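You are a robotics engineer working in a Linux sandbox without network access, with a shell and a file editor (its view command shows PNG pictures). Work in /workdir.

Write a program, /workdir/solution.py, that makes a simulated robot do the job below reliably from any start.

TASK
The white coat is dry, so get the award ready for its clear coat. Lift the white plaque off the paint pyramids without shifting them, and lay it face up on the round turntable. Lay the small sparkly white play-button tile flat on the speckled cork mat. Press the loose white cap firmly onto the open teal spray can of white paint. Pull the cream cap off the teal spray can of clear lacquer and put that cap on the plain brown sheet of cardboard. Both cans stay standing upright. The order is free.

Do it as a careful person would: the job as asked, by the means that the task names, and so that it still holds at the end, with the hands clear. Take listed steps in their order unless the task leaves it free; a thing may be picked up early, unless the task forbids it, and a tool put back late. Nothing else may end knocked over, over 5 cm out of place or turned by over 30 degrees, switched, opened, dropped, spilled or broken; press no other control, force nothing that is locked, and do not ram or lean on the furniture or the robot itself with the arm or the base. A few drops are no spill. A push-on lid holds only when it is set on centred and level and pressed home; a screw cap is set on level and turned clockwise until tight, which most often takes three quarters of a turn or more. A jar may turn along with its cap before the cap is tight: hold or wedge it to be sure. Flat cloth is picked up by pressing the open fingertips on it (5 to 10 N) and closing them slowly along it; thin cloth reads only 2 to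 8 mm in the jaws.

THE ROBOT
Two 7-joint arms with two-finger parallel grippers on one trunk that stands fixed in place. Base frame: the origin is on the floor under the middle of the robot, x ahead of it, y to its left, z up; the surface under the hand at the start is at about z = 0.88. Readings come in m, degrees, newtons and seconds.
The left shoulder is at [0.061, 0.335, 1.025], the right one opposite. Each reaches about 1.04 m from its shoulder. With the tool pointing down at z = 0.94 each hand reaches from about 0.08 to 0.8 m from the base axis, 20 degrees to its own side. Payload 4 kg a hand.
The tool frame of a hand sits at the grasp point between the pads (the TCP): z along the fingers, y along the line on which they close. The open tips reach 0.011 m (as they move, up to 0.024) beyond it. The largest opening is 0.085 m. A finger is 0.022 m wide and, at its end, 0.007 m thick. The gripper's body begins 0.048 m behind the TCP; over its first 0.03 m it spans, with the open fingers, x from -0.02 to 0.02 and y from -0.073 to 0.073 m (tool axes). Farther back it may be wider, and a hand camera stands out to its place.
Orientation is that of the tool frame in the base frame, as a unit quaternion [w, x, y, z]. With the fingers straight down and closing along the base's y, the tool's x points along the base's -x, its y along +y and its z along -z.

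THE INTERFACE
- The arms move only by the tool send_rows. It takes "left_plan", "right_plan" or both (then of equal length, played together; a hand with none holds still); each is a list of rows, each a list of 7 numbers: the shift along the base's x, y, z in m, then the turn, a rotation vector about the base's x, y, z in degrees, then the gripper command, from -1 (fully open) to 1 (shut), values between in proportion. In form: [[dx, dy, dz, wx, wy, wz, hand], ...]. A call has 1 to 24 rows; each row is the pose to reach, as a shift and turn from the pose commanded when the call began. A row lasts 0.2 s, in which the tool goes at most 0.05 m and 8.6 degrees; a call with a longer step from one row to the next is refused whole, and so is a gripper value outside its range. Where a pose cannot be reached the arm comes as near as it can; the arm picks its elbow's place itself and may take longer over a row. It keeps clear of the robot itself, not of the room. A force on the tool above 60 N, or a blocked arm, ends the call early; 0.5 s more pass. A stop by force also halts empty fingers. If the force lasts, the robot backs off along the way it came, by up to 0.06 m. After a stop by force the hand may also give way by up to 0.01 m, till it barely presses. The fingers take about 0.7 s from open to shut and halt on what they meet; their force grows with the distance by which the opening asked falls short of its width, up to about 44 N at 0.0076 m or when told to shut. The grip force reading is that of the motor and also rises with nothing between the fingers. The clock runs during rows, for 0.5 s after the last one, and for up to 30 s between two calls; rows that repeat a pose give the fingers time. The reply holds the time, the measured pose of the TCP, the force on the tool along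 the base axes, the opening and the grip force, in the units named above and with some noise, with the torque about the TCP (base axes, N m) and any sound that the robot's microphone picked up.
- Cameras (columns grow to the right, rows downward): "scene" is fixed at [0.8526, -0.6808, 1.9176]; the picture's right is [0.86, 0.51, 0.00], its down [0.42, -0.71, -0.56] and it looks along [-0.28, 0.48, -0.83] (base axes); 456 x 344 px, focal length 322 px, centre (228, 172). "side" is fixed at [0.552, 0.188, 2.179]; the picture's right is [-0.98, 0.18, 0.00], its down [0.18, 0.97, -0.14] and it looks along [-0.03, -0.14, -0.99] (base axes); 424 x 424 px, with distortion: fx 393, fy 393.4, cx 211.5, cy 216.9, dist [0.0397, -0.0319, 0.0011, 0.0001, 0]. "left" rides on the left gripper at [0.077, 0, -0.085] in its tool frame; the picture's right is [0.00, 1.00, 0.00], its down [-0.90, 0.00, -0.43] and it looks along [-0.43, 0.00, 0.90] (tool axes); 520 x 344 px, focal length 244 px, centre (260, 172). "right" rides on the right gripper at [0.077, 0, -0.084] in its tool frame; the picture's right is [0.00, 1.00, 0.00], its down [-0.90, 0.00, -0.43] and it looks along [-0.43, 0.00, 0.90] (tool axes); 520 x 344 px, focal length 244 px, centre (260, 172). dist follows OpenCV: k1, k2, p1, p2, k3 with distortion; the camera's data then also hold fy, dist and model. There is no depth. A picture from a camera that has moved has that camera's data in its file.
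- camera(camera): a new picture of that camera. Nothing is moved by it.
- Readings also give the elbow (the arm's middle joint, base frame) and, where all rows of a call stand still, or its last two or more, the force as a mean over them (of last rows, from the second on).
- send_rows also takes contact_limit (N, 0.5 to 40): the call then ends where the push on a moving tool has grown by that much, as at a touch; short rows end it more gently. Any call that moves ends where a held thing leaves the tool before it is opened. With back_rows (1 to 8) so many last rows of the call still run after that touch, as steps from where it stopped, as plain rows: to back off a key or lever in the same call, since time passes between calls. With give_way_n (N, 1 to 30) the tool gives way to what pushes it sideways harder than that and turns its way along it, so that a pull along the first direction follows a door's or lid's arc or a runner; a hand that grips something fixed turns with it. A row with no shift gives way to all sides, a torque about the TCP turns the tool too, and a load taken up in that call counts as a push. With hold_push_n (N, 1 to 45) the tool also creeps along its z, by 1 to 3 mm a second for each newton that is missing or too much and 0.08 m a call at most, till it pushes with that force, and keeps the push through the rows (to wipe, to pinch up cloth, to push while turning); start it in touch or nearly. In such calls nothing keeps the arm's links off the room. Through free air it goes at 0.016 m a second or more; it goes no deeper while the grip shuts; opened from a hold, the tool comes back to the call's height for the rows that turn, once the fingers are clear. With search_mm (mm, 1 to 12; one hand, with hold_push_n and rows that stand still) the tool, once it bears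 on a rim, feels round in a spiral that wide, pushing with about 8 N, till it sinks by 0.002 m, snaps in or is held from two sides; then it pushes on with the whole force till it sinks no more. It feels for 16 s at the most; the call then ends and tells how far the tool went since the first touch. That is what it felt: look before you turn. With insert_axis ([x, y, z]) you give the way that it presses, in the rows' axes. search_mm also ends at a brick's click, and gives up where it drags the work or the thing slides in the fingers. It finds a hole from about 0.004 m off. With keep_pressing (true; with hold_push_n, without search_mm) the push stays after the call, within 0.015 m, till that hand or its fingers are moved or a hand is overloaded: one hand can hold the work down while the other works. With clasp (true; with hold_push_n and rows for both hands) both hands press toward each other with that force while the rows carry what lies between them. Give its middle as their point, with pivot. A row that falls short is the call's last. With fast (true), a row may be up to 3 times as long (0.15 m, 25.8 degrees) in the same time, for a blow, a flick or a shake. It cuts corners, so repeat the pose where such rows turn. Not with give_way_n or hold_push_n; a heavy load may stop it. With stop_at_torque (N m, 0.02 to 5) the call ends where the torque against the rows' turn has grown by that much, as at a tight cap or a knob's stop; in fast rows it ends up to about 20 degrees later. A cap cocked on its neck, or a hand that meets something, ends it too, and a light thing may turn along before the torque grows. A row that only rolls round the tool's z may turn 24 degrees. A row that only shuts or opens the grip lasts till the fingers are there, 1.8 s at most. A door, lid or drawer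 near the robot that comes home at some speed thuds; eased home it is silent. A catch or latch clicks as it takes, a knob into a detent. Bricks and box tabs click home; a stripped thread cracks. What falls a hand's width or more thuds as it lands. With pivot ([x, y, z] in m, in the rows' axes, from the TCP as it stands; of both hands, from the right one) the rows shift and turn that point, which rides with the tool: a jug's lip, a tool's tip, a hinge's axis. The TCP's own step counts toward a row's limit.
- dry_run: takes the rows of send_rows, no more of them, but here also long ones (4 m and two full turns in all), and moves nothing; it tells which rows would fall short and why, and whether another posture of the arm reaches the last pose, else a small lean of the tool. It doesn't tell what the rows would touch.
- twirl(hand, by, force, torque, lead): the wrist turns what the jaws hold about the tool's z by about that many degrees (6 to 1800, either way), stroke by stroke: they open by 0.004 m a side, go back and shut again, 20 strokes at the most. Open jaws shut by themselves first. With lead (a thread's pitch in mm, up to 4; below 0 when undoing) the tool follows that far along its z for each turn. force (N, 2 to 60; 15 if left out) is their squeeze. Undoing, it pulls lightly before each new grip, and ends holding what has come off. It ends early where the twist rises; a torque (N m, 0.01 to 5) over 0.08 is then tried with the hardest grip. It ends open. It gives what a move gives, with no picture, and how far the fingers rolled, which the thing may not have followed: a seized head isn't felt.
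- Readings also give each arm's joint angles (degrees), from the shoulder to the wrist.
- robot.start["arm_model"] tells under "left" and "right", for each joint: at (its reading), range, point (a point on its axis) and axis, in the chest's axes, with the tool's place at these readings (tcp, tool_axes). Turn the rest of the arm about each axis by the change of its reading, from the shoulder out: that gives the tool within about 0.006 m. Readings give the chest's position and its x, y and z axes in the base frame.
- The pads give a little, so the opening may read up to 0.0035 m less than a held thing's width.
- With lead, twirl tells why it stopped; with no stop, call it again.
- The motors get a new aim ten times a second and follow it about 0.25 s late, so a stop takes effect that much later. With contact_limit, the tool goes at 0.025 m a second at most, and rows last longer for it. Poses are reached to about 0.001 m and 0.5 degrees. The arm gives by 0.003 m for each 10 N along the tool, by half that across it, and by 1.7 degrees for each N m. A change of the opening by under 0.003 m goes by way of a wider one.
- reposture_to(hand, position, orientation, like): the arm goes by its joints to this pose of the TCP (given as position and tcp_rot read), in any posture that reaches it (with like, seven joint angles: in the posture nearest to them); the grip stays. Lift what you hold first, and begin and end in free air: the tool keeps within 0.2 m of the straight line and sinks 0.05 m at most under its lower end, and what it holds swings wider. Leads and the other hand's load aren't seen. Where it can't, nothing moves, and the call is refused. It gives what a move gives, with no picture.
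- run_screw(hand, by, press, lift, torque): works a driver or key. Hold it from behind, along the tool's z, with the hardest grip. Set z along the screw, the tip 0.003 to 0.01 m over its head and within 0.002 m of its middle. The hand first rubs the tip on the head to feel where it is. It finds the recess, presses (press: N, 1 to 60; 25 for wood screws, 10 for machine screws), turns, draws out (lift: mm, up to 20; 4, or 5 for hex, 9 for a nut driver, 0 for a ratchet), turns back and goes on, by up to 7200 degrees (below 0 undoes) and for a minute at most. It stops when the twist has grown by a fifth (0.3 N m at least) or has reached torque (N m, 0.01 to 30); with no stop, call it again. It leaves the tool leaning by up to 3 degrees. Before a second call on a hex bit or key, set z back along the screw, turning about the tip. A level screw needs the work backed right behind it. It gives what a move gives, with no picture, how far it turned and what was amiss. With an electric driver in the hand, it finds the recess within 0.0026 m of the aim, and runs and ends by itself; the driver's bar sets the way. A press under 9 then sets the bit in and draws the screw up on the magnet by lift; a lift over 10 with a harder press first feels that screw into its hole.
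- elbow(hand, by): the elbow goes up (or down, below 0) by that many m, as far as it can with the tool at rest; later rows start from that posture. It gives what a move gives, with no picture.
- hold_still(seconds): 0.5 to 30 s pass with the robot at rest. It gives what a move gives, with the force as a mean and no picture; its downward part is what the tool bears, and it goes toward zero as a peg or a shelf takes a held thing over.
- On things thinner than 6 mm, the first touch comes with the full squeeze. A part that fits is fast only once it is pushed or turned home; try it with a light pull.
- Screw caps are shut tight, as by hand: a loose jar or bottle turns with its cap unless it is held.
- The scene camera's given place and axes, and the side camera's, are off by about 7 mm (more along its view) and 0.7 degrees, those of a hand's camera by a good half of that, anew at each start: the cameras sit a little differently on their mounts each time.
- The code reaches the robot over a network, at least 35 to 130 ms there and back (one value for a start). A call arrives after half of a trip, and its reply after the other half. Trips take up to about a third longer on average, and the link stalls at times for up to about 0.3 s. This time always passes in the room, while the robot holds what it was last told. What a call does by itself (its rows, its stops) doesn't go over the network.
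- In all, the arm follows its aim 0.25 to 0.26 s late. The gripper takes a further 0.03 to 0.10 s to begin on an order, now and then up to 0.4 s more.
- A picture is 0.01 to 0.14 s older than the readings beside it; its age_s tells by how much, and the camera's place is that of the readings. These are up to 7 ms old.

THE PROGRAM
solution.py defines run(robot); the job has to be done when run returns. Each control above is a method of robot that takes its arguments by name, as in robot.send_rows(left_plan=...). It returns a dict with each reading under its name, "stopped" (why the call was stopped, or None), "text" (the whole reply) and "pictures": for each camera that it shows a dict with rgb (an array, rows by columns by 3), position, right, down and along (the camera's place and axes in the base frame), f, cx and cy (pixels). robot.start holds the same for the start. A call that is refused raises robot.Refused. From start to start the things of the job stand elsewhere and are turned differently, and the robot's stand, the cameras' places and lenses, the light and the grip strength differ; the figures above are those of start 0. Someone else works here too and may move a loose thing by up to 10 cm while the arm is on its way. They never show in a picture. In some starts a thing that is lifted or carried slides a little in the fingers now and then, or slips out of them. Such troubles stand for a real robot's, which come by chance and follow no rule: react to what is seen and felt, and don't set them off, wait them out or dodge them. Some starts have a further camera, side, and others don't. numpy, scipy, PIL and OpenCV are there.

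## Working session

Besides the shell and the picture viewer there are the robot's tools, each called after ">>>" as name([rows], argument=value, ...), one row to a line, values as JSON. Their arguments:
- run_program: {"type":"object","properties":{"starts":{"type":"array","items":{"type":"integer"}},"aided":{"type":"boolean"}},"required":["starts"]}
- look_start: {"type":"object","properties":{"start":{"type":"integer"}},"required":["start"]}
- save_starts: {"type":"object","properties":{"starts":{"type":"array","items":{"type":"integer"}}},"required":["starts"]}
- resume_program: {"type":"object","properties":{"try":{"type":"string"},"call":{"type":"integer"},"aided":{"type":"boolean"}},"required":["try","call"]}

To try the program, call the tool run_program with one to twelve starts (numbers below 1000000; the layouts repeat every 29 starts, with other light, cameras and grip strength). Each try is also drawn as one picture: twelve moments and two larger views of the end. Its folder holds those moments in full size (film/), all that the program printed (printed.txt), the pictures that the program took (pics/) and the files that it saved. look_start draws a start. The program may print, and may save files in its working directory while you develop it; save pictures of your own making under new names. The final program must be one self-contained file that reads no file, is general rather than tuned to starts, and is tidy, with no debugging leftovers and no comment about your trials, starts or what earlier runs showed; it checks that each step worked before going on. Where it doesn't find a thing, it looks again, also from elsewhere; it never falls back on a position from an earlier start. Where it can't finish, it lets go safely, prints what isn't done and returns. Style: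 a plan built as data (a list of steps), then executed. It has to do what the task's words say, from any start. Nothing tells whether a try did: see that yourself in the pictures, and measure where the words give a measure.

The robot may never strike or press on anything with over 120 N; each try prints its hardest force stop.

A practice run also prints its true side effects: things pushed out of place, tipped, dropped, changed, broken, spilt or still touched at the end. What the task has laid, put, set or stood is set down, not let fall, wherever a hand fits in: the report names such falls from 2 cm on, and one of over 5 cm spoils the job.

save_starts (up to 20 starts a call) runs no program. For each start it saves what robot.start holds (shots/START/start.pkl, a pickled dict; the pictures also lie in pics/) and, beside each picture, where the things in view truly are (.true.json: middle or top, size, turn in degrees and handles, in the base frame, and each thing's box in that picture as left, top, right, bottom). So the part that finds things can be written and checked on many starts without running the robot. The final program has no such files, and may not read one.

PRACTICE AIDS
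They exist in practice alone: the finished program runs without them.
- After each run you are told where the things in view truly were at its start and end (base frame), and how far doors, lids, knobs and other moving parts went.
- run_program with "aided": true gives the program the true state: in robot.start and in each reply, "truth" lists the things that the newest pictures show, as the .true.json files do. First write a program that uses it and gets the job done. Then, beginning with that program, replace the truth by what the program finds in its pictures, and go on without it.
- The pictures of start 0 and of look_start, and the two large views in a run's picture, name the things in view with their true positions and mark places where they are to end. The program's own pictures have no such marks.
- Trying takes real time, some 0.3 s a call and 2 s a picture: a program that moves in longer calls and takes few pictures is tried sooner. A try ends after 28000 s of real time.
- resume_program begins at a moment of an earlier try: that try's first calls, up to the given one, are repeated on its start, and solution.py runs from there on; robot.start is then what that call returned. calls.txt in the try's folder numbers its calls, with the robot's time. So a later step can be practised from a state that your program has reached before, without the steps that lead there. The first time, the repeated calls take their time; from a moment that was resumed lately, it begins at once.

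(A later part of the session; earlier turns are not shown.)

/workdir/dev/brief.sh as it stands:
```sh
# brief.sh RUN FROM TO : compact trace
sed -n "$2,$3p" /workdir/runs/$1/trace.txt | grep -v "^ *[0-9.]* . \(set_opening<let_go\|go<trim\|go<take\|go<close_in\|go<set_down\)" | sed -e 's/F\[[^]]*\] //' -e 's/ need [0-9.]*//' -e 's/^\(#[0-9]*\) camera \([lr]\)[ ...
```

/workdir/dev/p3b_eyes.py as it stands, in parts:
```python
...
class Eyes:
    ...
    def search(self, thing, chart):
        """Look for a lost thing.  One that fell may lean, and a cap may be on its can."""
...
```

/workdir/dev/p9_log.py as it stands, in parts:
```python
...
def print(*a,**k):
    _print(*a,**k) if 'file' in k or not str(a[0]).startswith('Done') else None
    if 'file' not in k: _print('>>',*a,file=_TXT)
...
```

```bash
cd /workdir/dev; sh brief.sh 022_start144 58 200 210
```

```text
  90.0 L go<withdraw<let_go<leave_cap_on n2 p[0.4332, 0.1536, 1.1691] h-58 t16 op0.0853 J[32, 3, 16, 82, -11, 81, 42] Esag0.00,gap0.135  
#19 l picture white can [white cap [0.448, 0.128, 1.091]->[0.449, 0.128, 1.061] yaw -89.0 tilt 0]
   = look OK [0.59] moved 0.2 white can mid [0.4486, 0.1291, 0.983] yaw -0 lean 0.0 err -0.4,1.1,13.0 truetilt 0
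  94.0 L go<travel<choose<approach n12 p[0.2627, 0.0507, 0.9977] h-13 t-0 op0.0853 J[56, 8, 3, 106, -1, 65, -40] Esag0.00,gap0.135  
#20 l picture tile
   = look OK [0.74] moved 0.6 tile mid [0.2621, 0.0495, 0.8827] yaw 167 lean 0.0 err 0.1,0.5,-0.3 truetilt 0
#21 l picture tile
   = look OK [0.74] moved 0.7 tile mid [0.2614, 0.0496, 0.8827] yaw 167 lean 0.0 err -0.6,0.6,-0.3 truetilt 0
  99.0 L feel<take<lay_tile n9 p[0.2613, 0.0512, 0.8969] h-13 t-0 op0.0853 J[56, 16, 3, 117, -1, 45, -39] Esag0.00,gap0.133  
 101.8 L set_opening<take<lay_tile n2 p[0.2619, 0.0491, 0.8989] h-13 t-0 op0.069 J[56, 16, 3, 117, -1, 46, -39] Esag-0.00,gap0.133  
 103.1 L set_opening<take<lay_tile n2 p[0.262, 0.0491, 0.8992] h-13 t-0 op0.0648 J[56, 16, 3, 117, -1, 46, -39] Esag-0.00,gap0.133  
 104.1 L go<lift<lay_tile n2 p[0.2611, 0.0484, 0.9123] h-13 t-0 op0.0648 J[56, 15, 2, 116, -1, 48, -39] Esag0.00,gap0.133  
#22 l picture tile [tile [0.262, 0.049, 0.883]->[0.261, 0.048, 0.897] yaw -13.0 tilt 0]
   = look_in_hand OK [0.67 0.66] moved 2.3 tile mid [0.2624, 0.049, 0.8972] yaw 167 lean 0.0 err 1.4,1.0,0.2 truetilt 0
 107.7 L go<travel<carry<lay n16 p[0.2938, 0.2388, 0.9213] h-12 t-1 op0.0002 J[32, 3, 13, 130, -1, 47, -6] Esag0.00,gap0.135  stopped in row 9 (left hand): the held thing left the tool; the commanded pose is no
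>> Trouble: the tile has slipped from the fingers.
 108.7 L go<withdraw<empty_hand n2 p[0.2941, 0.2395, 0.981] h-12 t-1 op0.0002 J[33, -3, 12, 122, 0, 60, -8] Esag-0.00,gap0.135  
 110.4 L set_opening<empty_hand n2 p[0.2944, 0.239, 0.9811] h-12 t-1 op0.0853 J[33, -3, 12, 122, 0, 61, -8] Esag-0.00,gap0.135  
 113.7 L go<travel<overlook<find n12 p[0.2585, 0.3078, 1.1699] h-62 t15 op0.0853 J[46, -27, 29, 101, 2, 92, 44] Esag0.02,gap0.130  
 115.4 L raise_elbow<travel<overlook<find n0 p[0.2587, 0.3078, 1.17] h-62 t15 op0.0853 J[19, -22, 18, 101, -6, 92, 60] Esag0.01,gap0.132  
#23 l picture tile [tile [0.261, 0.048, 0.897]->[0.292, 0.224, 0.883] yaw -11.0 tilt 0]
 117.2 L go<travel<overlook<find n5 p[0.2082, 0.3319, 1.1511] h-48 t25 op0.0853 J[12, -36, 22, 112, -7, 88, 54] Esag0.03,gap0.127  
 119.3 L raise_elbow<travel<overlook<find n0 p[0.2082, 0.3312, 1.1512] h-47 t25 op0.0853 J[-26, -29, 12, 111, -18, 95, 82] Esag0.00,gap0.130  
#24 l picture tile
 122.4 L go<travel<overlook<find n11 p[0.2196, 0.215, 1.1684] h18 t15 op0.0853 J[-55, -44, -28, 101, -24, 103, 4] Esag0.10,gap0.123  
 126.0 L raise_elbow<travel<overlook<find n0 p[0.2196, 0.2152, 1.1684] h17 t15 op0.0853 J[29, -21, -14, 101, 7, 92, -60] Esag0.01,gap0.132  
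#25 l picture tile
   = search OK [0.81 0.77 0.32] moved 27.7 tile mid [0.2921, 0.2248, 0.8828] yaw 169 lean 0.0 err 0.1,0.8,-0.2 truetilt 0
 139.7 L go<travel<choose<approach n10 p[0.29, 0.2239, 0.9964] h-11 t-0 op0.0853 J[32, -4, 7, 120, 0, 64, -13] Esag-0.00,gap0.135  
#26 l picture tile
   = look OK [0.75] moved 0.1 tile mid [0.2921, 0.2248, 0.8828] yaw 169 lean 0.0 err 0.1,0.8,-0.2 truetilt 0
#27 l picture tile
   = look OK [0.75] moved 0.3 tile mid [0.2924, 0.2251, 0.8828] yaw 169 lean 0.0 err 0.4,1.1,-0.2 truetilt 0
 145.6 L feel<take<lay_tile n9 p[0.2917, 0.2245, 0.8976] h-11 t0 op0.0853 J[30, 6, 7, 132, -1, 41, -10] Esag-0.00,gap0.135  
 147.6 L set_opening<take<lay_tile n2 p[0.2918, 0.2245, 0.8978] h-11 t0 op0.0695 J[30, 6, 7, 132, -1, 41, -10] Esag-0.00,gap0.135  
 149.3 L set_opening<take<lay_tile n2 p[0.2918, 0.2244, 0.898] h-11 t0 op0.0648 J[30, 6, 7, 132, -1, 41, -10] Esag-0.00,gap0.135  
 150.2 L go<lift<lay_tile n2 p[0.2912, 0.2239, 0.9114] h-11 t0 op0.0648 J[31, 4, 7, 131, -1, 44, -11] Esag-0.00,gap0.135  
#28 l picture tile [tile [0.292, 0.224, 0.883]->[0.292, 0.224, 0.897] yaw -11.0 tilt 0]
   = look_in_hand OK [0.69 0.62] moved 0.5 tile mid [0.2914, 0.2245, 0.8958] yaw 169 lean 0.0 err -0.6,0.5,-1.2 truetilt 0
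 153.7 L go<travel<carry<lay n10 p[0.3216, 0.4078, 0.9214] h-11 t-0 op0.0 J[5, 5, 25, 127, -3, 48, 33] Esag-0.00,gap0.135  stopped in row 9 (left hand): the held thing left the tool; the commanded pose is now t
>> Trouble: the tile has slipped from the fingers.
 154.6 L go<withdraw<empty_hand n2 p[0.3233, 0.4065, 0.9814] h-11 t-0 op0.0 J[7, 0, 24, 119, 0, 60, 28] Esag0.00,gap0.135  
 156.4 L set_opening<empty_hand n2 p[0.3235, 0.4065, 0.9811] h-11 t-0 op0.0853 J[7, 0, 24, 119, 0, 60, 28] Esag-0.00,gap0.135  
 158.8 L go<travel<overlook<find n8 p[0.253, 0.4391, 1.1705] h-25 t15 op0.0853 J[9, -24, 31, 100, 1, 90, 46] Esag0.01,gap0.132  
 160.2 L raise_elbow<travel<overlook<find n0 p[0.2529, 0.4391, 1.1704] h-24 t15 op0.0853 J[-6, -21, 25, 100, -3, 90, 54] Esag0.01,gap0.132  
#29 l picture tile [tile [0.292, 0.224, 0.897]->[0.308, 0.317, 0.886] yaw -10.0 tilt 4]
 163.3 L go<travel<overlook<find n11 p[0.2256, 0.3242, 1.152] h40 t25 op0.0853 J[-36, -41, -22, 111, -4, 84, -24] Esag0.06,gap0.124  
 165.8 L raise_elbow<travel<overlook<find n0 p[0.226, 0.3243, 1.1516] h40 t25 op0.0853 J[15, -30, -13, 111, 16, 88, -67] Esag0.01,gap0.129  
#30 l picture tile
 167.6 L go<travel<overlook<find n5 p[0.278, 0.3441, 1.1696] h55 t15 op0.0853 J[9, -18, -3, 100, 12, 92, -67] Esag0.00,gap0.133  
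#31 l picture tile
   = search OK [0.80 0.78 0.78] moved 94.7 tile mid [0.3084, 0.3174, 0.8828] yaw 170 lean 0.0 err 0.4,0.4,-3.2 truetilt 4
 181.3 L go<travel<choose<approach n14 p[0.3074, 0.3158, 0.9988] h-10 t-0 op0.0853 J[21, -5, 17, 120, 1, 64, 5] Esag0.00,gap0.135  
#32 l picture tile
   = look OK [0.61] moved 0.8 tile mid [0.308, 0.3181, 0.8828] yaw 170 lean 0.0 err 0.0,1.1,-3.2 truetilt 4
#33 l picture tile
   = look OK [0.57] moved 0.2 tile mid [0.3079, 0.3183, 0.8828] yaw 170 lean 0.0 err -0.1,1.3,-3.2 truetilt 4
 187.2 L feel<take<lay_tile n9 p[0.3073, 0.3174, 0.8983] h-10 t0 op0.0853 J[19, 5, 18, 133, -3, 41, 11] Esag-0.00,gap0.135  
 189.9 L set_opening<take<lay_tile n2 p[0.3086, 0.319, 0.9008] h-10 t0 op0.0702 J[19, 4, 19, 133, -2, 41, 10] Esag0.00,gap0.135  
 192.3 L set_opening<take<lay_tile n2 p[0.313, 0.3212, 0.9199] h-10 t1 op0.024 J[17, 2, 19, 130, -5, 46, 16] Esag0.00,gap0.135  stopped in row 1 (left hand): the force on the tool passed its limit at 60 N (the 
 194.6 L set_opening<take<lay_tile n2 p[0.3127, 0.3217, 0.9201] h-10 t0 op0.0848 J[17, 2, 19, 130, -5, 46, 16] Esag0.00,gap0.135  
 196.5 L go<withdraw<take<lay_tile n2 p[0.3056, 0.3174, 0.995] h-9 t0 op0.0848 J[19, -5, 17, 121, 0, 63, 7] Esag0.00,gap0.135  
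 197.4 L go<travel<choose<approach n1 p[0.3305, 0.3131, 0.9938] h-9 t-0 op0.0848 J[19, -1, 17, 118, -1, 63, 8] Esag0.00,gap0.135  
#34 l picture tile [tile [0.308, 0.317, 0.886]->[0.309, 0.299, 0.886] yaw -10.0 tilt 4] [mat [0.33, 0.459, 0.882]->[0.327, 0.45, 0.882] yaw 5.0 tilt 0]
   = look OK [0.64 0.48 0.28] moved 18.9 tile mid [0.309, 0.2994, 0.8828] yaw 170 lean 0.0 err -0.0,0.4,-3.2 truetilt 4
#35 l picture tile
   = look OK [0.59] moved 0.5 tile mid [0.3087, 0.2998, 0.8828] yaw 170 lean 0.0 err -0.3,0.8,-3.2 truetilt 4
 203.8 L feel<take<lay_tile n9 p[0.3315, 0.296, 0.897] h-10 t-0 op0.0852 J[18, 8, 15, 129, -5, 42, 10] Esag-0.00,gap0.135  stopped in row 9 (left hand): the force on the tool changed by as much as was asked; th
 205.9 L set_opening<take<lay_tile n2 p[0.3339, 0.2968, 0.901] h-10 t0 op0.0706 J[19, 8, 15, 129, -4, 42, 9] Esag-0.00,gap0.135  
 208.0 L set_opening<take<lay_tile n2 p[0.3359, 0.2971, 0.9094] h-9 t0 op0.0371 J[17, 7, 15, 128, -7, 45, 12] Esag0.00,gap0.135  
 211.4 L set_opening<take<lay_tile n2 p[0.3372, 0.2968, 0.9132] h-9 t0 op0.0853 J[17, 7, 15, 127, -7, 46, 13] Esag0.00,gap0.134  
 213.5 L go<withdraw<take<lay_tile n2 p[0.3342, 0.295, 0.9991] h-10 t0 op0.0853 J[19, -1, 14, 117, -1, 64, 5] Esag0.00,gap0.135  
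 214.4 L go<travel<choose<approach n1 p[0.3341, 0.2951, 0.9992] h-10 t0 op0.0853 J[19, -1, 14, 117, -1, 64, 5] Esag0.00,gap0.135  
#36 l picture tile [tile [0.309, 0.299, 0.886]->[0.308, 0.287, 0.886] yaw -6.0 tilt 4] [mat [0.327, 0.45, 0.882]->[0.325, 0.434, 0.882] yaw 7.0 tilt 0]
   = look OK [0.62] moved 11.7 tile mid [0.3079, 0.2881, 0.8828] yaw 174 lean 0.0 err -0.1,1.1,-3.2 truetilt 4
#37 l picture tile
   = look OK [0.58] moved 0.1 tile mid [0.3078, 0.2882, 0.8828] yaw 174 lean 0.0 err -0.2,1.2,-3.2 truetilt 4
 220.4 L feel<take<lay_tile n9 p[0.3326, 0.2848, 0.8972] h-6 t-0 op0.0853 J[18, 9, 13, 129, -5, 42, 4] Esag0.00,gap0.134  
 222.5 L set_opening<take<lay_tile n2 p[0.3346, 0.2861, 0.901] h-6 t0 op0.0701 J[19, 8, 13, 128, -4, 42, 2] Esag-0.00,gap0.135  
 224.5 L set_opening<take<lay_tile n2 p[0.3372, 0.2864, 0.909] h-6 t0 op0.0342 J[17, 7, 13, 127, -7, 44, 7] Esag-0.00,gap0.135  
 227.3 L set_opening<take<lay_tile n2 p[0.3381, 0.2863, 0.9097] h-6 t0 op0.0851 J[16, 7, 13, 127, -7, 45, 7] Esag-0.00,gap0.135  
 229.4 L go<withdraw<take<lay_tile n2 p[0.3318, 0.285, 0.9972] h-6 t0 op0.0851 J[19, -1, 12, 117, -1, 63, -1] Esag0.00,gap0.135  
>> Trouble: the left hand gets no hold of the tile.
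 230.3 L go<travel<choose<approach n1 p[0.3073, 0.2876, 0.9978] h-6 t0 op0.0851 J[19, -4, 11, 120, 0, 64, -2] Esag-0.00,gap0.135  
#38 l picture tile [tile [0.308, 0.287, 0.886]->[0.297, 0.263, 0.886] yaw -13.0 tilt 3] [mat [0.325, 0.434, 0.882]->[0.323, 0.421, 0.882] yaw 9.0 tilt 0]
   = look OK [0.65 0.25 0.22] moved 27.2 tile mid [0.2966, 0.2634, 0.8828] yaw 167 lean 0.0 err -0.4,0.4,-3.2 truetilt 3
 232.2 L go<travel<choose<approach n1 p[0.2956, 0.2625, 0.9978] h-13 t0 op0.0851 J[22, -5, 7, 121, 0, 64, -1] Esag0.00,gap0.135  
#39 l picture tile
   = look OK [0.61] moved 0.5 tile mid [0.2963, 0.2637, 0.8828] yaw 167 lean 0.0 err -0.7,0.7,-3.2 truetilt 3
#40 l picture tile
   = look OK [0.58] moved 0.5 tile mid [0.2967, 0.264, 0.8828] yaw 167 lean 0.0 err -0.3,1.0,-3.2 truetilt 3
 238.0 L feel<take<lay_tile n9 p[0.2978, 0.263, 0.8974] h-13 t-0 op0.0851 J[21, 5, 8, 133, -3, 41, 2] Esag-0.00,gap0.135  
 240.8 L set_opening<take<lay_tile n2 p[0.2976, 0.2643, 0.9012] h-13 t0 op0.07 J[21, 4, 8, 133, -2, 41, 1] Esag0.00,gap0.135  
 242.6 L set_opening<take<lay_tile n2 p[0.2988, 0.2647, 0.9091] h-13 t1 op0.0369 J[19, 3, 9, 133, -5, 43, 5] Esag-0.00,gap0.135  
 245.0 L set_opening<take<lay_tile n2 p[0.2989, 0.265, 0.9087] h-13 t1 op0.0852 J[19, 3, 9, 133, -5, 43, 6] Esag-0.00,gap0.135  
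 247.2 L go<withdraw<take<lay_tile n2 p[0.2957, 0.2654, 0.9993] h-13 t-0 op0.0852 J[21, -5, 7, 121, 0, 64, 0] Esag-0.00,gap0.135  
 248.1 L go<travel<choose<approach n1 p[0.3199, 0.2589, 0.998] h-13 t-0 op0.0852 J[20, -1, 7, 117, -1, 64, 0] Esag-0.00,gap0.135  
#41 l picture tile [tile [0.297, 0.263, 0.886]->[0.293, 0.236, 0.883] yaw -14.0 tilt 0] [mat [0.323, 0.421, 0.882]->[0.321, 0.409, 0.882] yaw 10.0 tilt 0]
   = look OK [0.74 0.28 0.21] moved 27.9 tile mid [0.2928, 0.2363, 0.8828] yaw 167 lean 0.0 err -0.2,0.3,-0.2 truetilt 0
 250.1 L go<travel<choose<approach n1 p[0.2919, 0.2366, 0.9987] h-13 t-0 op0.0852 J[23, -4, 3, 120, -1, 64, -6] Esag0.00,gap0.135  
#42 l picture tile
   = look OK [0.75] moved 0.3 tile mid [0.293, 0.2362, 0.8828] yaw 167 lean 0.0 err -0.0,0.2,-0.2 truetilt 0
#43 l picture tile
   = look OK [0.75] moved 0.2 tile mid [0.2931, 0.2363, 0.8828] yaw 167 lean 0.0 err 0.1,0.3,-0.2 truetilt 0
 256.0 L feel<take<lay_tile n9 p[0.2923, 0.2364, 0.8983] h-13 t-0 op0.0852 J[22, 5, 3, 132, -3, 41, -3] Esag0.00,gap0.135  
 258.1 L set_opening<take<lay_tile n2 p[0.2923, 0.2364, 0.8986] h-13 t-0 op0.0695 J[22, 5, 3, 132, -2, 41, -3] Esag0.00,gap0.135  
 259.8 L set_opening<take<lay_tile n2 p[0.2924, 0.2366, 0.8988] h-13 t-0 op0.0654 J[22, 5, 3, 132, -2, 41, -4] Esag-0.00,gap0.135  
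 260.8 L go<lift<lay_tile n2 p[0.2923, 0.2368, 0.9122] h-13 t-0 op0.0654 J[23, 3, 3, 131, -2, 44, -4] Esag0.00,gap0.135  
#44 l picture tile [tile [0.293, 0.236, 0.883]->[0.293, 0.236, 0.897] yaw -13.0 tilt 0]
   = look_in_hand OK [0.65 0.63] moved 0.7 tile mid [0.2929, 0.2373, 0.8963] yaw 166 lean 0.0 err -0.1,1.3,-0.7 truetilt 0
 264.7 L go<travel<carry<lay n10 p[0.3295, 0.4582, 0.919] h-13 t-0 op0.0 J[-7, 10, 23, 122, -6, 49, 47] Esag0.00,gap0.134  stopped in row 10 (left hand): the held thing left the tool; the commanded pose is now 
>> Trouble: the tile has slipped from the fingers.
 265.7 L go<withdraw<empty_hand n2 p[0.3291, 0.456, 0.9786] h-13 t-0 op0.0 J[-5, 4, 23, 116, -3, 61, 43] Esag0.00,gap0.135  
 267.5 L set_opening<empty_hand n2 p[0.3288, 0.4555, 0.9785] h-13 t-0 op0.0853 J[-5, 4, 23, 116, -3, 61, 43] Esag0.00,gap0.135  
 269.5 L go<travel<overlook<find n6 p[0.2545, 0.4775, 1.1697] h-16 t15 op0.0853 J[-8, -18, 30, 98, -4, 90, 54] Esag0.01,gap0.133  
```

```bash
cd /workdir/dev; grep -n "shift_can" ../runs/022_start124/trace.txt | cut -c1-260 | sed -e 's/J\[[^]]*\]//' | head -70; grep -n "lacquer can \[" ../runs/022_start124/trace.txt | cut -c1-260
```

```text
227: 349.4 R go<travel<choose<approach<take<shift_can n13 p[0.6906, -0.525, 1.1355] h18 t50 F[-0.1, 0.3, -0.6] op0.0852  Esag0.01,gap0.130  
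230: 351.0 R go<lower_sideways<close_in<approach<take<shift_can n1 p[0.6913, -0.5248, 1.1141] h18 t54 F[0.2, -0.1, 1.2] op0.0852  Esag0.00,gap0.131  
231: 351.8 R go<lower_sideways<close_in<approach<take<shift_can n1 p[0.691, -0.5243, 1.0938] h18 t58 F[-0.3, -0.3, -0.2] op0.0852  Esag0.00,gap0.131  
232: 352.6 R go<lower_sideways<close_in<approach<take<shift_can n1 p[0.691, -0.5241, 1.0714] h17 t62 F[0.6, -0.6, -0.3] op0.0852  Esag0.00,gap0.130  
233: 353.5 R go<lower_sideways<close_in<approach<take<shift_can n1 p[0.6914, -0.5233, 1.0507] h18 t66 F[-0.9, -0.5, 0.5] op0.0852  Esag0.00,gap0.129  
234: 354.5 R go<lower_sideways<close_in<approach<take<shift_can n1 p[0.6906, -0.5239, 1.0303] h18 t70 F[0.1, -0.6, -0.7] op0.0852  Esag0.00,gap0.127  
235: 355.2 R go<lower_sideways<close_in<approach<take<shift_can n1 p[0.6907, -0.5228, 1.0098] h17 t74 F[0.3, -0.7, -0.5] op0.0852  Esag0.00,gap0.126  
236: 356.0 R go<lower_sideways<close_in<approach<take<shift_can n1 p[0.6903, -0.5239, 0.9895] h18 t78 F[-0.8, 0.1, -0.1] op0.0852  Esag0.00,gap0.123  
239: 357.4 R go<close_in<approach<take<shift_can<pull_cap_off n1 p[0.7281, -0.5122, 0.9799] h18 t78 F[-0.3, 0.0, -0.5] op0.0852  Esag0.00,gap0.122  
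242: 358.8 R go<take<shift_can<pull_cap_off n1 p[0.7425, -0.5081, 0.9777] h18 t78 F[-0.3, 1.3, -0.1] op0.0852  Esag0.00,gap0.121  
243: 361.1 R feel<take<shift_can<pull_cap_off n9 p[0.7855, -0.4948, 0.9674] h18 t78 F[0.5, 0.2, 0.2] op0.0852  Esag0.00,gap0.119  
244: 361.9 R go<trim<take<shift_can<pull_cap_off n1 p[0.7853, -0.4952, 0.9677] h18 t78 F[0.2, -0.6, 0.1] op0.0852  Esag0.00,gap0.120  
245: 363.1 R set_opening<take<shift_can<pull_cap_off n2 p[0.7853, -0.4952, 0.9678] h18 t78 F[0.0, 0.3, -0.2] op0.0703  Esag0.00,gap0.120  
246: 364.8 R set_opening<take<shift_can<pull_cap_off n2 p[0.7852, -0.4952, 0.9678] h18 t78 F[0.1, -0.7, -1.2] op0.0655  Esag0.00,gap0.120  
247: 365.6 R go<lift<shift_can<pull_cap_off n1 p[0.7851, -0.4949, 0.9742] h18 t78 F[-0.8, 0.3, -3.6] op0.0655  Esag0.00,gap0.120  
248:#58 camera right picture<look_in_hand<lift<shift_can<pull_cap_off lacquer can [lacquer can [0.784, -0.495, 0.97]->[0.784, -0.495, 0.978] yaw 53.0 tilt 0] [cream cap [0.784, -0.495, 1.061]->[0.784, -0.495, 1.069] yaw 53.0 tilt 0]
250: 369.0 R go<travel<carry<shift_can<pull_cap_off n6 p[0.7099, -0.4065, 0.9811] h18 t79 F[0.2, -0.4, 6.7] op0.0652  Esag-0.00,gap0.124  
251:#59 camera right picture<look_in_hand<carry<shift_can<pull_cap_off lacquer can [lacquer can [0.784, -0.495, 0.978]->[0.713, -0.405, 0.97] yaw 44.0 tilt 0] [cream cap [0.784, -0.495, 1.069]->[0.713, -0.405, 1.061] yaw 44.0 tilt 0]
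253: 370.8 R go<set_down<shift_can<pull_cap_off n1 p[0.7071, -0.4085, 0.9869] h18 t79 F[-0.3, 0.0, -3.6] op0.0652  Esag0.00,gap0.124  
254: 371.6 R go<set_down<shift_can<pull_cap_off n1 p[0.7075, -0.4088, 0.9873] h18 t79 F[0.2, 0.2, -4.3] op0.0652  Esag0.00,gap0.124  
255: 373.4 R feel<set_down<shift_can<pull_cap_off n12 p[0.7068, -0.4089, 0.981] h18 t79 F[0.4, -1.1, -1.7] op0.0652  Esag-0.00,gap0.124  stopped in row 7 (right hand): the force on the tool changed by as much as was asked; the 
256: 374.8 R set_opening<let_go<set_down<shift_can<pull_cap_off n2 p[0.7068, -0.4088, 0.981] h18 t79 F[0.7, 1.0, 0.0] op0.085  Esag-0.00,gap0.124  
257: 376.0 R go<let_go<set_down<shift_can<pull_cap_off n3 p[0.6687, -0.4205, 0.9888] h17 t79 F[-0.4, -0.3, 0.3] op0.085  Esag0.00,gap0.125  
258: 377.0 R go<withdraw<let_go<set_down<shift_can<pull_cap_off n2 p[0.6143, -0.4376, 1.0003] h17 t79 F[0.3, 0.4, -0.6] op0.085  Esag0.00,gap0.127  
259:#60 camera right picture<look<look<shift_can<pull_cap_off lacquer can [lacquer can [0.713, -0.405, 0.97]->[0.71, -0.408, 0.97] yaw 44.0 tilt 0] [cream cap [0.713, -0.405, 1.061]->[0.71, -0.408, 1.061] yaw 44.0 tilt 0]
321: 461.2 R go<travel<choose<approach<take<shift_can n9 p[0.6293, -0.3545, 1.1362] h-37 t50 F[-0.2, 0.4, 0.2] op0.0855  Esag0.00,gap0.133  
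324: 463.3 R go<lower_sideways<close_in<approach<take<shift_can n1 p[0.6303, -0.3519, 1.1157] h-37 t54 F[1.0, 0.9, 0.3] op0.0855  Esag0.00,gap0.133  
325: 464.1 R go<lower_sideways<close_in<approach<take<shift_can n1 p[0.6302, -0.3522, 1.0945] h-37 t58 F[0.1, 0.9, -0.5] op0.0855  Esag0.01,gap0.133  
326: 465.0 R go<lower_sideways<close_in<approach<take<shift_can n1 p[0.6307, -0.3522, 1.0729] h-37 t62 F[0.0, -0.5, -0.8] op0.0855  Esag-0.00,gap0.133  
327: 465.8 R go<lower_sideways<close_in<approach<take<shift_can n1 p[0.6306, -0.3508, 1.052] h-37 t66 F[-0.3, 1.4, -0.5] op0.0855  Esag0.00,gap0.131  
328: 466.5 R go<lower_sideways<close_in<approach<take<shift_can n1 p[0.6304, -0.352, 1.0313] h-37 t70 F[0.0, 1.3, -0.2] op0.0855  Esag0.00,gap0.130  
329: 467.3 R go<lower_sideways<close_in<approach<take<shift_can n1 p[0.6312, -0.3515, 1.0107] h-37 t74 F[0.8, -0.1, -1.2] op0.0855  Esag0.00,gap0.128  
330: 468.1 R go<lower_sideways<close_in<approach<take<shift_can n1 p[0.6308, -0.352, 0.9903] h-37 t78 F[0.1, 0.2, 1.1] op0.0855  Esag0.01,gap0.113  
333: 469.4 R go<close_in<approach<take<shift_can<put_back n1 p[0.6614, -0.3738, 0.9804] h-37 t78 F[0.5, 0.5, 1.2] op0.0855  Esag0.00,gap0.099  
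336: 470.8 R go<take<shift_can<put_back n1 p[0.6736, -0.3816, 0.9768] h-37 t78 F[0.4, -0.4, 0.0] op0.0855  Esag0.00,gap0.094  
337: 473.1 R feel<take<shift_can<put_back n9 p[0.7081, -0.4095, 0.9677] h-37 t78 F[-0.2, -0.2, -0.3] op0.0855  Esag0.00,gap0.083  
338: 474.2 R go<trim<take<shift_can<put_back n1 p[0.708, -0.4093, 0.9681] h-37 t78 F[-1.0, -0.5, -0.3] op0.0855  Esag0.00,gap0.083  
339: 474.9 R go<trim<take<shift_can<put_back n1 p[0.7086, -0.408, 0.968] h-37 t78 F[0.2, 0.0, -0.9] op0.0855  Esag0.00,gap0.083  
340: 476.1 R set_opening<take<shift_can<put_back n2 p[0.7086, -0.4081, 0.9677] h-37 t78 F[-0.2, 0.3, 0.4] op0.0699  Esag0.00,gap0.080  
341: 477.3 R set_opening<take<shift_can<put_back n2 p[0.7087, -0.4081, 0.9679] h-37 t78 F[0.0, 0.3, 0.3] op0.0648  Esag-0.00,gap0.082  
342: 478.2 R go<lift<shift_can<put_back n1 p[0.7085, -0.4076, 0.9747] h-37 t78 F[1.0, 0.0, -4.6] op0.0648  Esag0.00,gap0.089  
343:#73 camera right picture<look_in_hand<lift<shift_can<put_back lacquer can [lacquer can [0.709, -0.409, 0.97]->[0.709, -0.408, 0.978] yaw 44.0 tilt 0]
345: 481.7 R go<travel<carry<shift_can<put_back n6 p[0.7852, -0.4954, 0.9822] h-37 t78 F[-1.7, 0.5, 4.4] op0.065  Esag-0.00,gap0.091  
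346:#74 camera right picture<look_in_hand<carry<shift_can<put_back lacquer can [lacquer can [0.709, -0.408, 0.978]->[0.775, -0.488, 0.971] yaw 30.0 tilt 2]
348: 484.1 R go<set_down<shift_can<put_back n1 p[0.793, -0.4996, 0.9854] h-37 t78 F[0.1, 0.1, -3.0] op0.065  Esag0.00,gap0.095  
349: 484.9 R go<set_down<shift_can<put_back n1 p[0.7921, -0.499, 0.9857] h-37 t78 F[0.5, 0.1, -5.1] op0.065  Esag0.00,gap0.096  
350: 486.5 R feel<set_down<shift_can<put_back n12 p[0.7922, -0.4989, 0.9824] h-37 t78 F[0.3, -0.6, -2.3] op0.065  Esag0.00,gap0.092  stopped in row 5 (right hand): the force on the tool changed by as much as was asked; the comma
351: 488.6 R set_opening<let_go<set_down<shift_can<put_back n2 p[0.792, -0.4982, 0.9825] h-37 t78 F[-2.2, 1.0, 1.0] op0.0852  Esag0.00,gap0.092  
352: 489.8 R go<let_go<set_down<shift_can<put_back n3 p[0.7603, -0.4758, 0.989] h-37 t78 F[-0.5, -1.1, 0.7] op0.0852  Esag0.00,gap0.100  
353: 490.8 R go<withdraw<let_go<set_down<shift_can<put_back n2 p[0.7142, -0.4411, 1.0015] h-37 t78 F[-0.5, 0.2, 0.3] op0.0852  Esag0.00,gap0.113  
354:#75 camera right picture<look<look<shift_can<put_back lacquer can [lacquer can [0.775, -0.488, 0.971]->[0.779, -0.489, 0.97] yaw 31.0 tilt 0]
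248:#58 camera right picture<look_in_hand<lift<shift_can<pull_cap_off lacquer can [lacquer can [0.784, -0.495, 0.97]->[0.784, -0.495, 0.978] yaw 53.0 tilt 0] [cream cap [0.784, -0.495, 1.061]->[0.784, -0.495, 1.069] yaw 53.0 tilt 0]
251:#59 camera right picture<look_in_hand<carry<shift_can<pull_cap_off lacquer can [lacquer can [0.784, -0.495, 0.978]->[0.713, -0.405, 0.97] yaw 44.0 tilt 0] [cream cap [0.784, -0.495, 1.069]->[0.713, -0.405, 1.061] yaw 44.0 tilt 0]
259:#60 camera right picture<look<look<shift_can<pull_cap_off lacquer can [lacquer can [0.713, -0.405, 0.97]->[0.71, -0.408, 0.97] yaw 44.0 tilt 0] [cream cap [0.713, -0.405, 1.061]->[0.71, -0.408, 1.061] yaw 44.0 tilt 0]
343:#73 camera right picture<look_in_hand<lift<shift_can<put_back lacquer can [lacquer can [0.709, -0.409, 0.97]->[0.709, -0.408, 0.978] yaw 44.0 tilt 0]
346:#74 camera right picture<look_in_hand<carry<shift_can<put_back lacquer can [lacquer can [0.709, -0.408, 0.978]->[0.775, -0.488, 0.971] yaw 30.0 tilt 2]
354:#75 camera right picture<look<look<shift_can<put_back lacquer can [lacquer can [0.775, -0.488, 0.971]->[0.779, -0.489, 0.97] yaw 31.0 tilt 0]
```

```bash
cd /workdir/dev; python3 - <<'E'
import re,glob,numpy as np
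rows=[]
for f in sorted(glob.glob('../runs/02[012]_*/trace.txt')):
    L=open(f).read().split('\n'); prev=''
    for l in L:
        if 'set_opening<take' in l:
            m=re.search(r'set_opening<take<(\w+).* h(-?\d+) t(-?\d+) F\[(.*?)\] op([\d.]+)',l)
            h,t=np.radians(float(m[2])),np.radians(float(m[3])); F=np.array(eval(m[4])); z=np.array([np.sin(t)*np.cos(h),np.sin(t)*np.sin(h),-np.cos(t)])
            rows.append((m[1],l.split()[1],1 if 'set_opening<take' not in prev else 2,-F@z,np.linalg.norm(F),float(m[5]),f.split('/')[2]))
        prev=l
import collections
g=collections.defaultdict(list)
for r in rows: g[r[:3]].append(r[3:])
for k,v in sorted(g.items()):
    a=np.array([x[0] for x in v]); print(k,len(v),'axial min %.1f p50 %.1f p90 %.1f'%(a.min(),np.median(a),np.percentile(a,90)),[(round(x[0],1),x[3]) for x in sorted(v,reverse=True)[:4]])
E
```

```text
('lay_cap', 'R', 1) 1 axial min 0.5 p50 0.5 p90 0.5 [(np.float64(0.5), '021_start96')]
('lay_cap', 'R', 2) 1 axial min -1.2 p50 -1.2 p90 -1.2 [(np.float64(-1.2), '021_start96')]
('lay_plaque', 'R', 1) 24 axial min -0.6 p50 0.1 p90 0.8 [(np.float64(1.1), '021_start114'), (np.float64(1.0), '022_start144'), (np.float64(0.9), '022_start124'), (np.float64(0.7), '022_start125')]
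('lay_plaque', 'R', 2) 24 axial min -0.9 p50 -0.0 p90 0.5 [(np.float64(0.7), '021_start106'), (np.float64(0.5), '021_start95'), (np.float64(0.5), '021_start113'), (np.float64(0.4), '022_start133')]
('lay_tile', 'L', 1) 36 axial min -1.0 p50 0.2 p90 8.6 [(np.float64(10.1), '022_start144'), (np.float64(9.1), '022_start144'), (np.float64(9.0), '022_start144'), (np.float64(9.0), '022_start115')]
('lay_tile', 'L', 2) 41 axial min -1.5 p50 0.5 p90 10.6 [(np.float64(28.7), '022_start144'), (np.float64(25.9), '022_start144'), (np.float64(25.8), '022_start115'), (np.float64(25.5), '022_start144')]
('press_cap_on', 'L', 1) 26 axial min -1.4 p50 -0.1 p90 0.4 [(np.float64(1.2), '022_start142'), (np.float64(0.5), '022_start139'), (np.float64(0.5), '022_start124'), (np.float64(0.4), '021_start96')]
('press_cap_on', 'L', 2) 26 axial min -1.4 p50 0.2 p90 0.7 [(np.float64(1.9), '022_start143'), (np.float64(1.6), '022_start125'), (np.float64(0.7), '021_start115'), (np.float64(0.7), '021_start103')]
('pull_cap_off', 'L', 1) 24 axial min -0.6 p50 -0.1 p90 0.5 [(np.float64(0.9), '022_start139'), (np.float64(0.7), '022_start144'), (np.float64(0.5), '021_start103'), (np.float64(0.4), '022_start119')]
('pull_cap_off', 'L', 2) 24 axial min -0.7 p50 0.2 p90 0.9 [(np.float64(1.5), '021_start100'), (np.float64(1.3), '021_start115'), (np.float64(0.9), '021_start86'), (np.float64(0.9), '022_start139')]
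('pull_cap_off', 'R', 1) 24 axial min -1.0 p50 0.1 p90 0.7 [(np.float64(0.9), '021_start113'), (np.float64(0.7), '022_start119'), (np.float64(0.7), '021_start100'), (np.float64(0.7), '021_start88')]
('pull_cap_off', 'R', 2) 24 axial min -0.9 p50 0.0 p90 2.2 [(np.float64(2.8), '022_start133'), (np.float64(2.7), '022_start135'), (np.float64(2.2), '021_start95'), (np.float64(2.2), '022_start131')]
('shift_can', 'R', 1) 32 axial min -0.9 p50 0.0 p90 0.5 [(np.float64(0.6), '021_start95'), (np.float64(0.5), '022_start144'), (np.float64(0.5), '021_start19'), (np.float64(0.5), '021_start96')]
('shift_can', 'R', 2) 32 axial min -0.8 p50 0.1 p90 0.8 [(np.float64(1.6), '021_start96'), (np.float64(1.2), '021_start86'), (np.float64(0.8), '021_start106'), (np.float64(0.8), '022_start144')]
('stand_up', 'L', 1) 2 axial min -0.3 p50 -0.3 p90 -0.2 [(np.float64(-0.2), '022_start124'), (np.float64(-0.3), '022_start124')]
('stand_up', 'L', 2) 2 axial min -0.3 p50 0.4 p90 0.9 [(np.float64(1.0), '022_start124'), (np.float64(-0.3), '022_start124')]
```

```bash
cd /workdir/dev; grep -n "tile\|mat" ../runs/022_start115/trace.txt | sed -e 's/J\[[^]]*\]//' -e 's/Esag[^ ]*//' | grep -v "go<take\|go<close_in\|go<trim" | cut -c1-230 | sed -n 3,70p
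```

```text
61:  97.2 L go<travel<choose<approach<take<lay_tile n12 p[0.2604, 0.0482, 0.9987] h-13 t-0 F[0.1, -0.4, 0.7] op0.0853    
62:#20 camera left picture<look<look<close_in<approach<take tile
63:   = look OK [0.76] need 0.32 moved 1.1 tile mid [0.2603, 0.0486, 0.8827] yaw 167 lean 0.0 err -1.7,-0.4,-0.3 truetilt 0
65:#21 camera left picture<look<look<close_in<approach<take tile
66:   = look OK [0.77] need 0.32 moved 0.6 tile mid [0.2608, 0.0484, 0.8827] yaw 167 lean 0.0 err -1.2,-0.6,-0.3 truetilt 0
68: 102.6 L feel<take<lay_tile n9 p[0.2608, 0.0487, 0.8976] h-13 t-0 F[-0.5, -0.2, 0.7] op0.0853    
70: 105.0 L set_opening<take<lay_tile n2 p[0.2615, 0.0488, 0.9014] h-13 t0 F[-0.1, 1.0, 9.0] op0.071    
71: 106.5 L set_opening<take<lay_tile n2 p[0.2624, 0.0465, 0.9094] h-13 t1 F[0.1, 1.8, 25.8] op0.0001    
72: 109.2 L set_opening<take<lay_tile n2 p[0.2618, 0.0465, 0.9101] h-13 t0 F[0.6, 0.3, -0.3] op0.0849    
74: 111.4 L go<withdraw<take<lay_tile n2 p[0.2607, 0.0486, 0.9983] h-13 t0 F[-0.1, -0.1, 0.1] op0.0849    
75: 112.3 L go<travel<choose<approach<take<lay_tile n1 p[0.2363, 0.0541, 0.9976] h-13 t0 F[0.1, 0.0, 1.1] op0.0849    
76:#22 camera left picture<look<look<close_in<approach<take tile [tile [0.262, 0.049, 0.883]->[0.285, 0.066, 0.883] yaw -12.0 tilt 0]
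77:   = look OK [0.76 0.40 0.16] need 0.43 moved 28.2 tile mid [0.2832, 0.0655, 0.8827] yaw 168 lean 0.0 err -1.8,-0.5,-0.3 truetilt 0
78: 115.5 L go<travel<choose<approach<take<lay_tile n8 p[0.2826, 0.0661, 0.9985] h-12 t0 F[-0.8, 0.1, 0.6] op0.0849    
79:#23 camera left picture<look<look<close_in<approach<take tile
80:   = look OK [0.74] need 0.32 moved 0.7 tile mid [0.2838, 0.0658, 0.8827] yaw 168 lean 0.0 err -1.2,-0.2,-0.3 truetilt 0
82:#24 camera left picture<look<look<close_in<approach<take tile
83:   = look OK [0.76] need 0.32 moved 0.5 tile mid [0.2834, 0.0655, 0.8827] yaw 168 lean 0.0 err -1.6,-0.5,-0.3 truetilt 0
85: 120.7 L feel<take<lay_tile n9 p[0.2831, 0.0652, 0.8982] h-12 t0 F[0.4, 0.2, -0.4] op0.0849    
87: 122.7 L set_opening<take<lay_tile n2 p[0.283, 0.0652, 0.8981] h-12 t0 F[-0.4, 0.5, 0.3] op0.0687    
88: 124.4 L set_opening<take<lay_tile n2 p[0.283, 0.0653, 0.8983] h-12 t0 F[0.1, -0.5, -1.5] op0.0648    
89: 125.4 L go<lift<lay_tile n2 p[0.283, 0.0656, 0.912] h-12 t0 F[-0.1, 0.6, -0.3] op0.0648    
90:#25 camera left picture<look_in_hand<lift<lay_tile tile [tile [0.285, 0.066, 0.883]->[0.285, 0.065, 0.897] yaw -12.0 tilt 0]
91:   = look_in_hand OK [0.70 0.64] need 0.32 moved 1.5 tile mid [0.2825, 0.0648, 0.8957] yaw 168 lean 0.0 err -2.5,-0.2,-1.3 truetilt 0
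92: 130.6 L go<travel<carry<lay<lay_tile n16 p[0.3286, 0.4598, 0.9163] h-12 t0 F[0.2, -0.2, -1.4] op0.0648    
93:#26 camera left picture<look_in_hand<carry<lay<lay_tile tile [tile [0.285, 0.065, 0.897]->[0.33, 0.459, 0.901] yaw -12.0 tilt 0]
94:   = look_in_hand OK [0.67 0.62] need 0.32 moved 1.7 tile mid [0.3295, 0.4582, 0.9007] yaw 168 lean 0.1 err -0.5,-0.8,-0.3 truetilt 0
95:#27 camera left picture<look<look<lay<lay_tile mat
96:   = look OK [0.48] need 0.32 moved 1.2 mat mid [0.3283, 0.4588, 0.8825] yaw 3 lean 0.0 err -1.7,-0.2,0.5 truetilt 0
97: 132.9 L go<set_down<lay<lay_tile n1 p[0.3267, 0.4607, 0.9163] h-12 t0 F[0.0, -0.3, 0.0] op0.0648    
98: 133.8 L go<set_down<lay<lay_tile n1 p[0.3271, 0.4605, 0.9151] h-12 t0 F[-0.3, -0.2, -1.0] op0.0648    
99: 136.0 L feel<set_down<lay<lay_tile n14 p[0.3272, 0.461, 0.9035] h-12 t0 F[-0.9, -0.9, 1.1] op0.0648    stopped in row 8 (left hand): the force on the tool changed by as much as was asked; the commanded p
100: 137.2 L set_opening<let_go<set_down<lay<lay_tile n2 p[0.3272, 0.461, 0.9035] h-12 t0 F[0.5, 0.3, -0.1] op0.0854    
101: 138.4 L go<let_go<set_down<lay<lay_tile n3 p[0.3268, 0.4606, 0.943] h-12 t0 F[-1.1, 0.2, -0.1] op0.0854    
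102: 139.4 L go<withdraw<let_go<set_down<lay<lay_tile n2 p[0.3278, 0.4607, 1.004] h-12 t0 F[0.7, -0.3, -0.5] op0.0854    
103:#28 camera left picture<look<look<lay<lay_tile tile [tile [0.33, 0.459, 0.901]->[0.329, 0.461, 0.888] yaw -12.0 tilt 0]
104:   = look OK [0.75] need 0.32 moved 0.7 tile mid [0.3278, 0.4601, 0.8877] yaw 168 lean 0.0 err -1.2,-0.9,-0.3 truetilt 0
271:#57 camera left picture<look<look<review tile
272:   = look OK [0.75] need 0.32 moved 0.3 tile mid [0.3281, 0.46, 0.8877] yaw 168 lean 0.0 err -0.9,-1.0,-0.3 truetilt 0
274:#58 camera left picture<look<look<review mat
275:   = look OK [0.65] need 0.32 moved 1.0 mat mid [0.329, 0.4581, 0.8825] yaw 3 lean 0.0 err -1.0,-0.9,0.5 truetilt 0
294:>> Done: lay the tile on the cork mat
```

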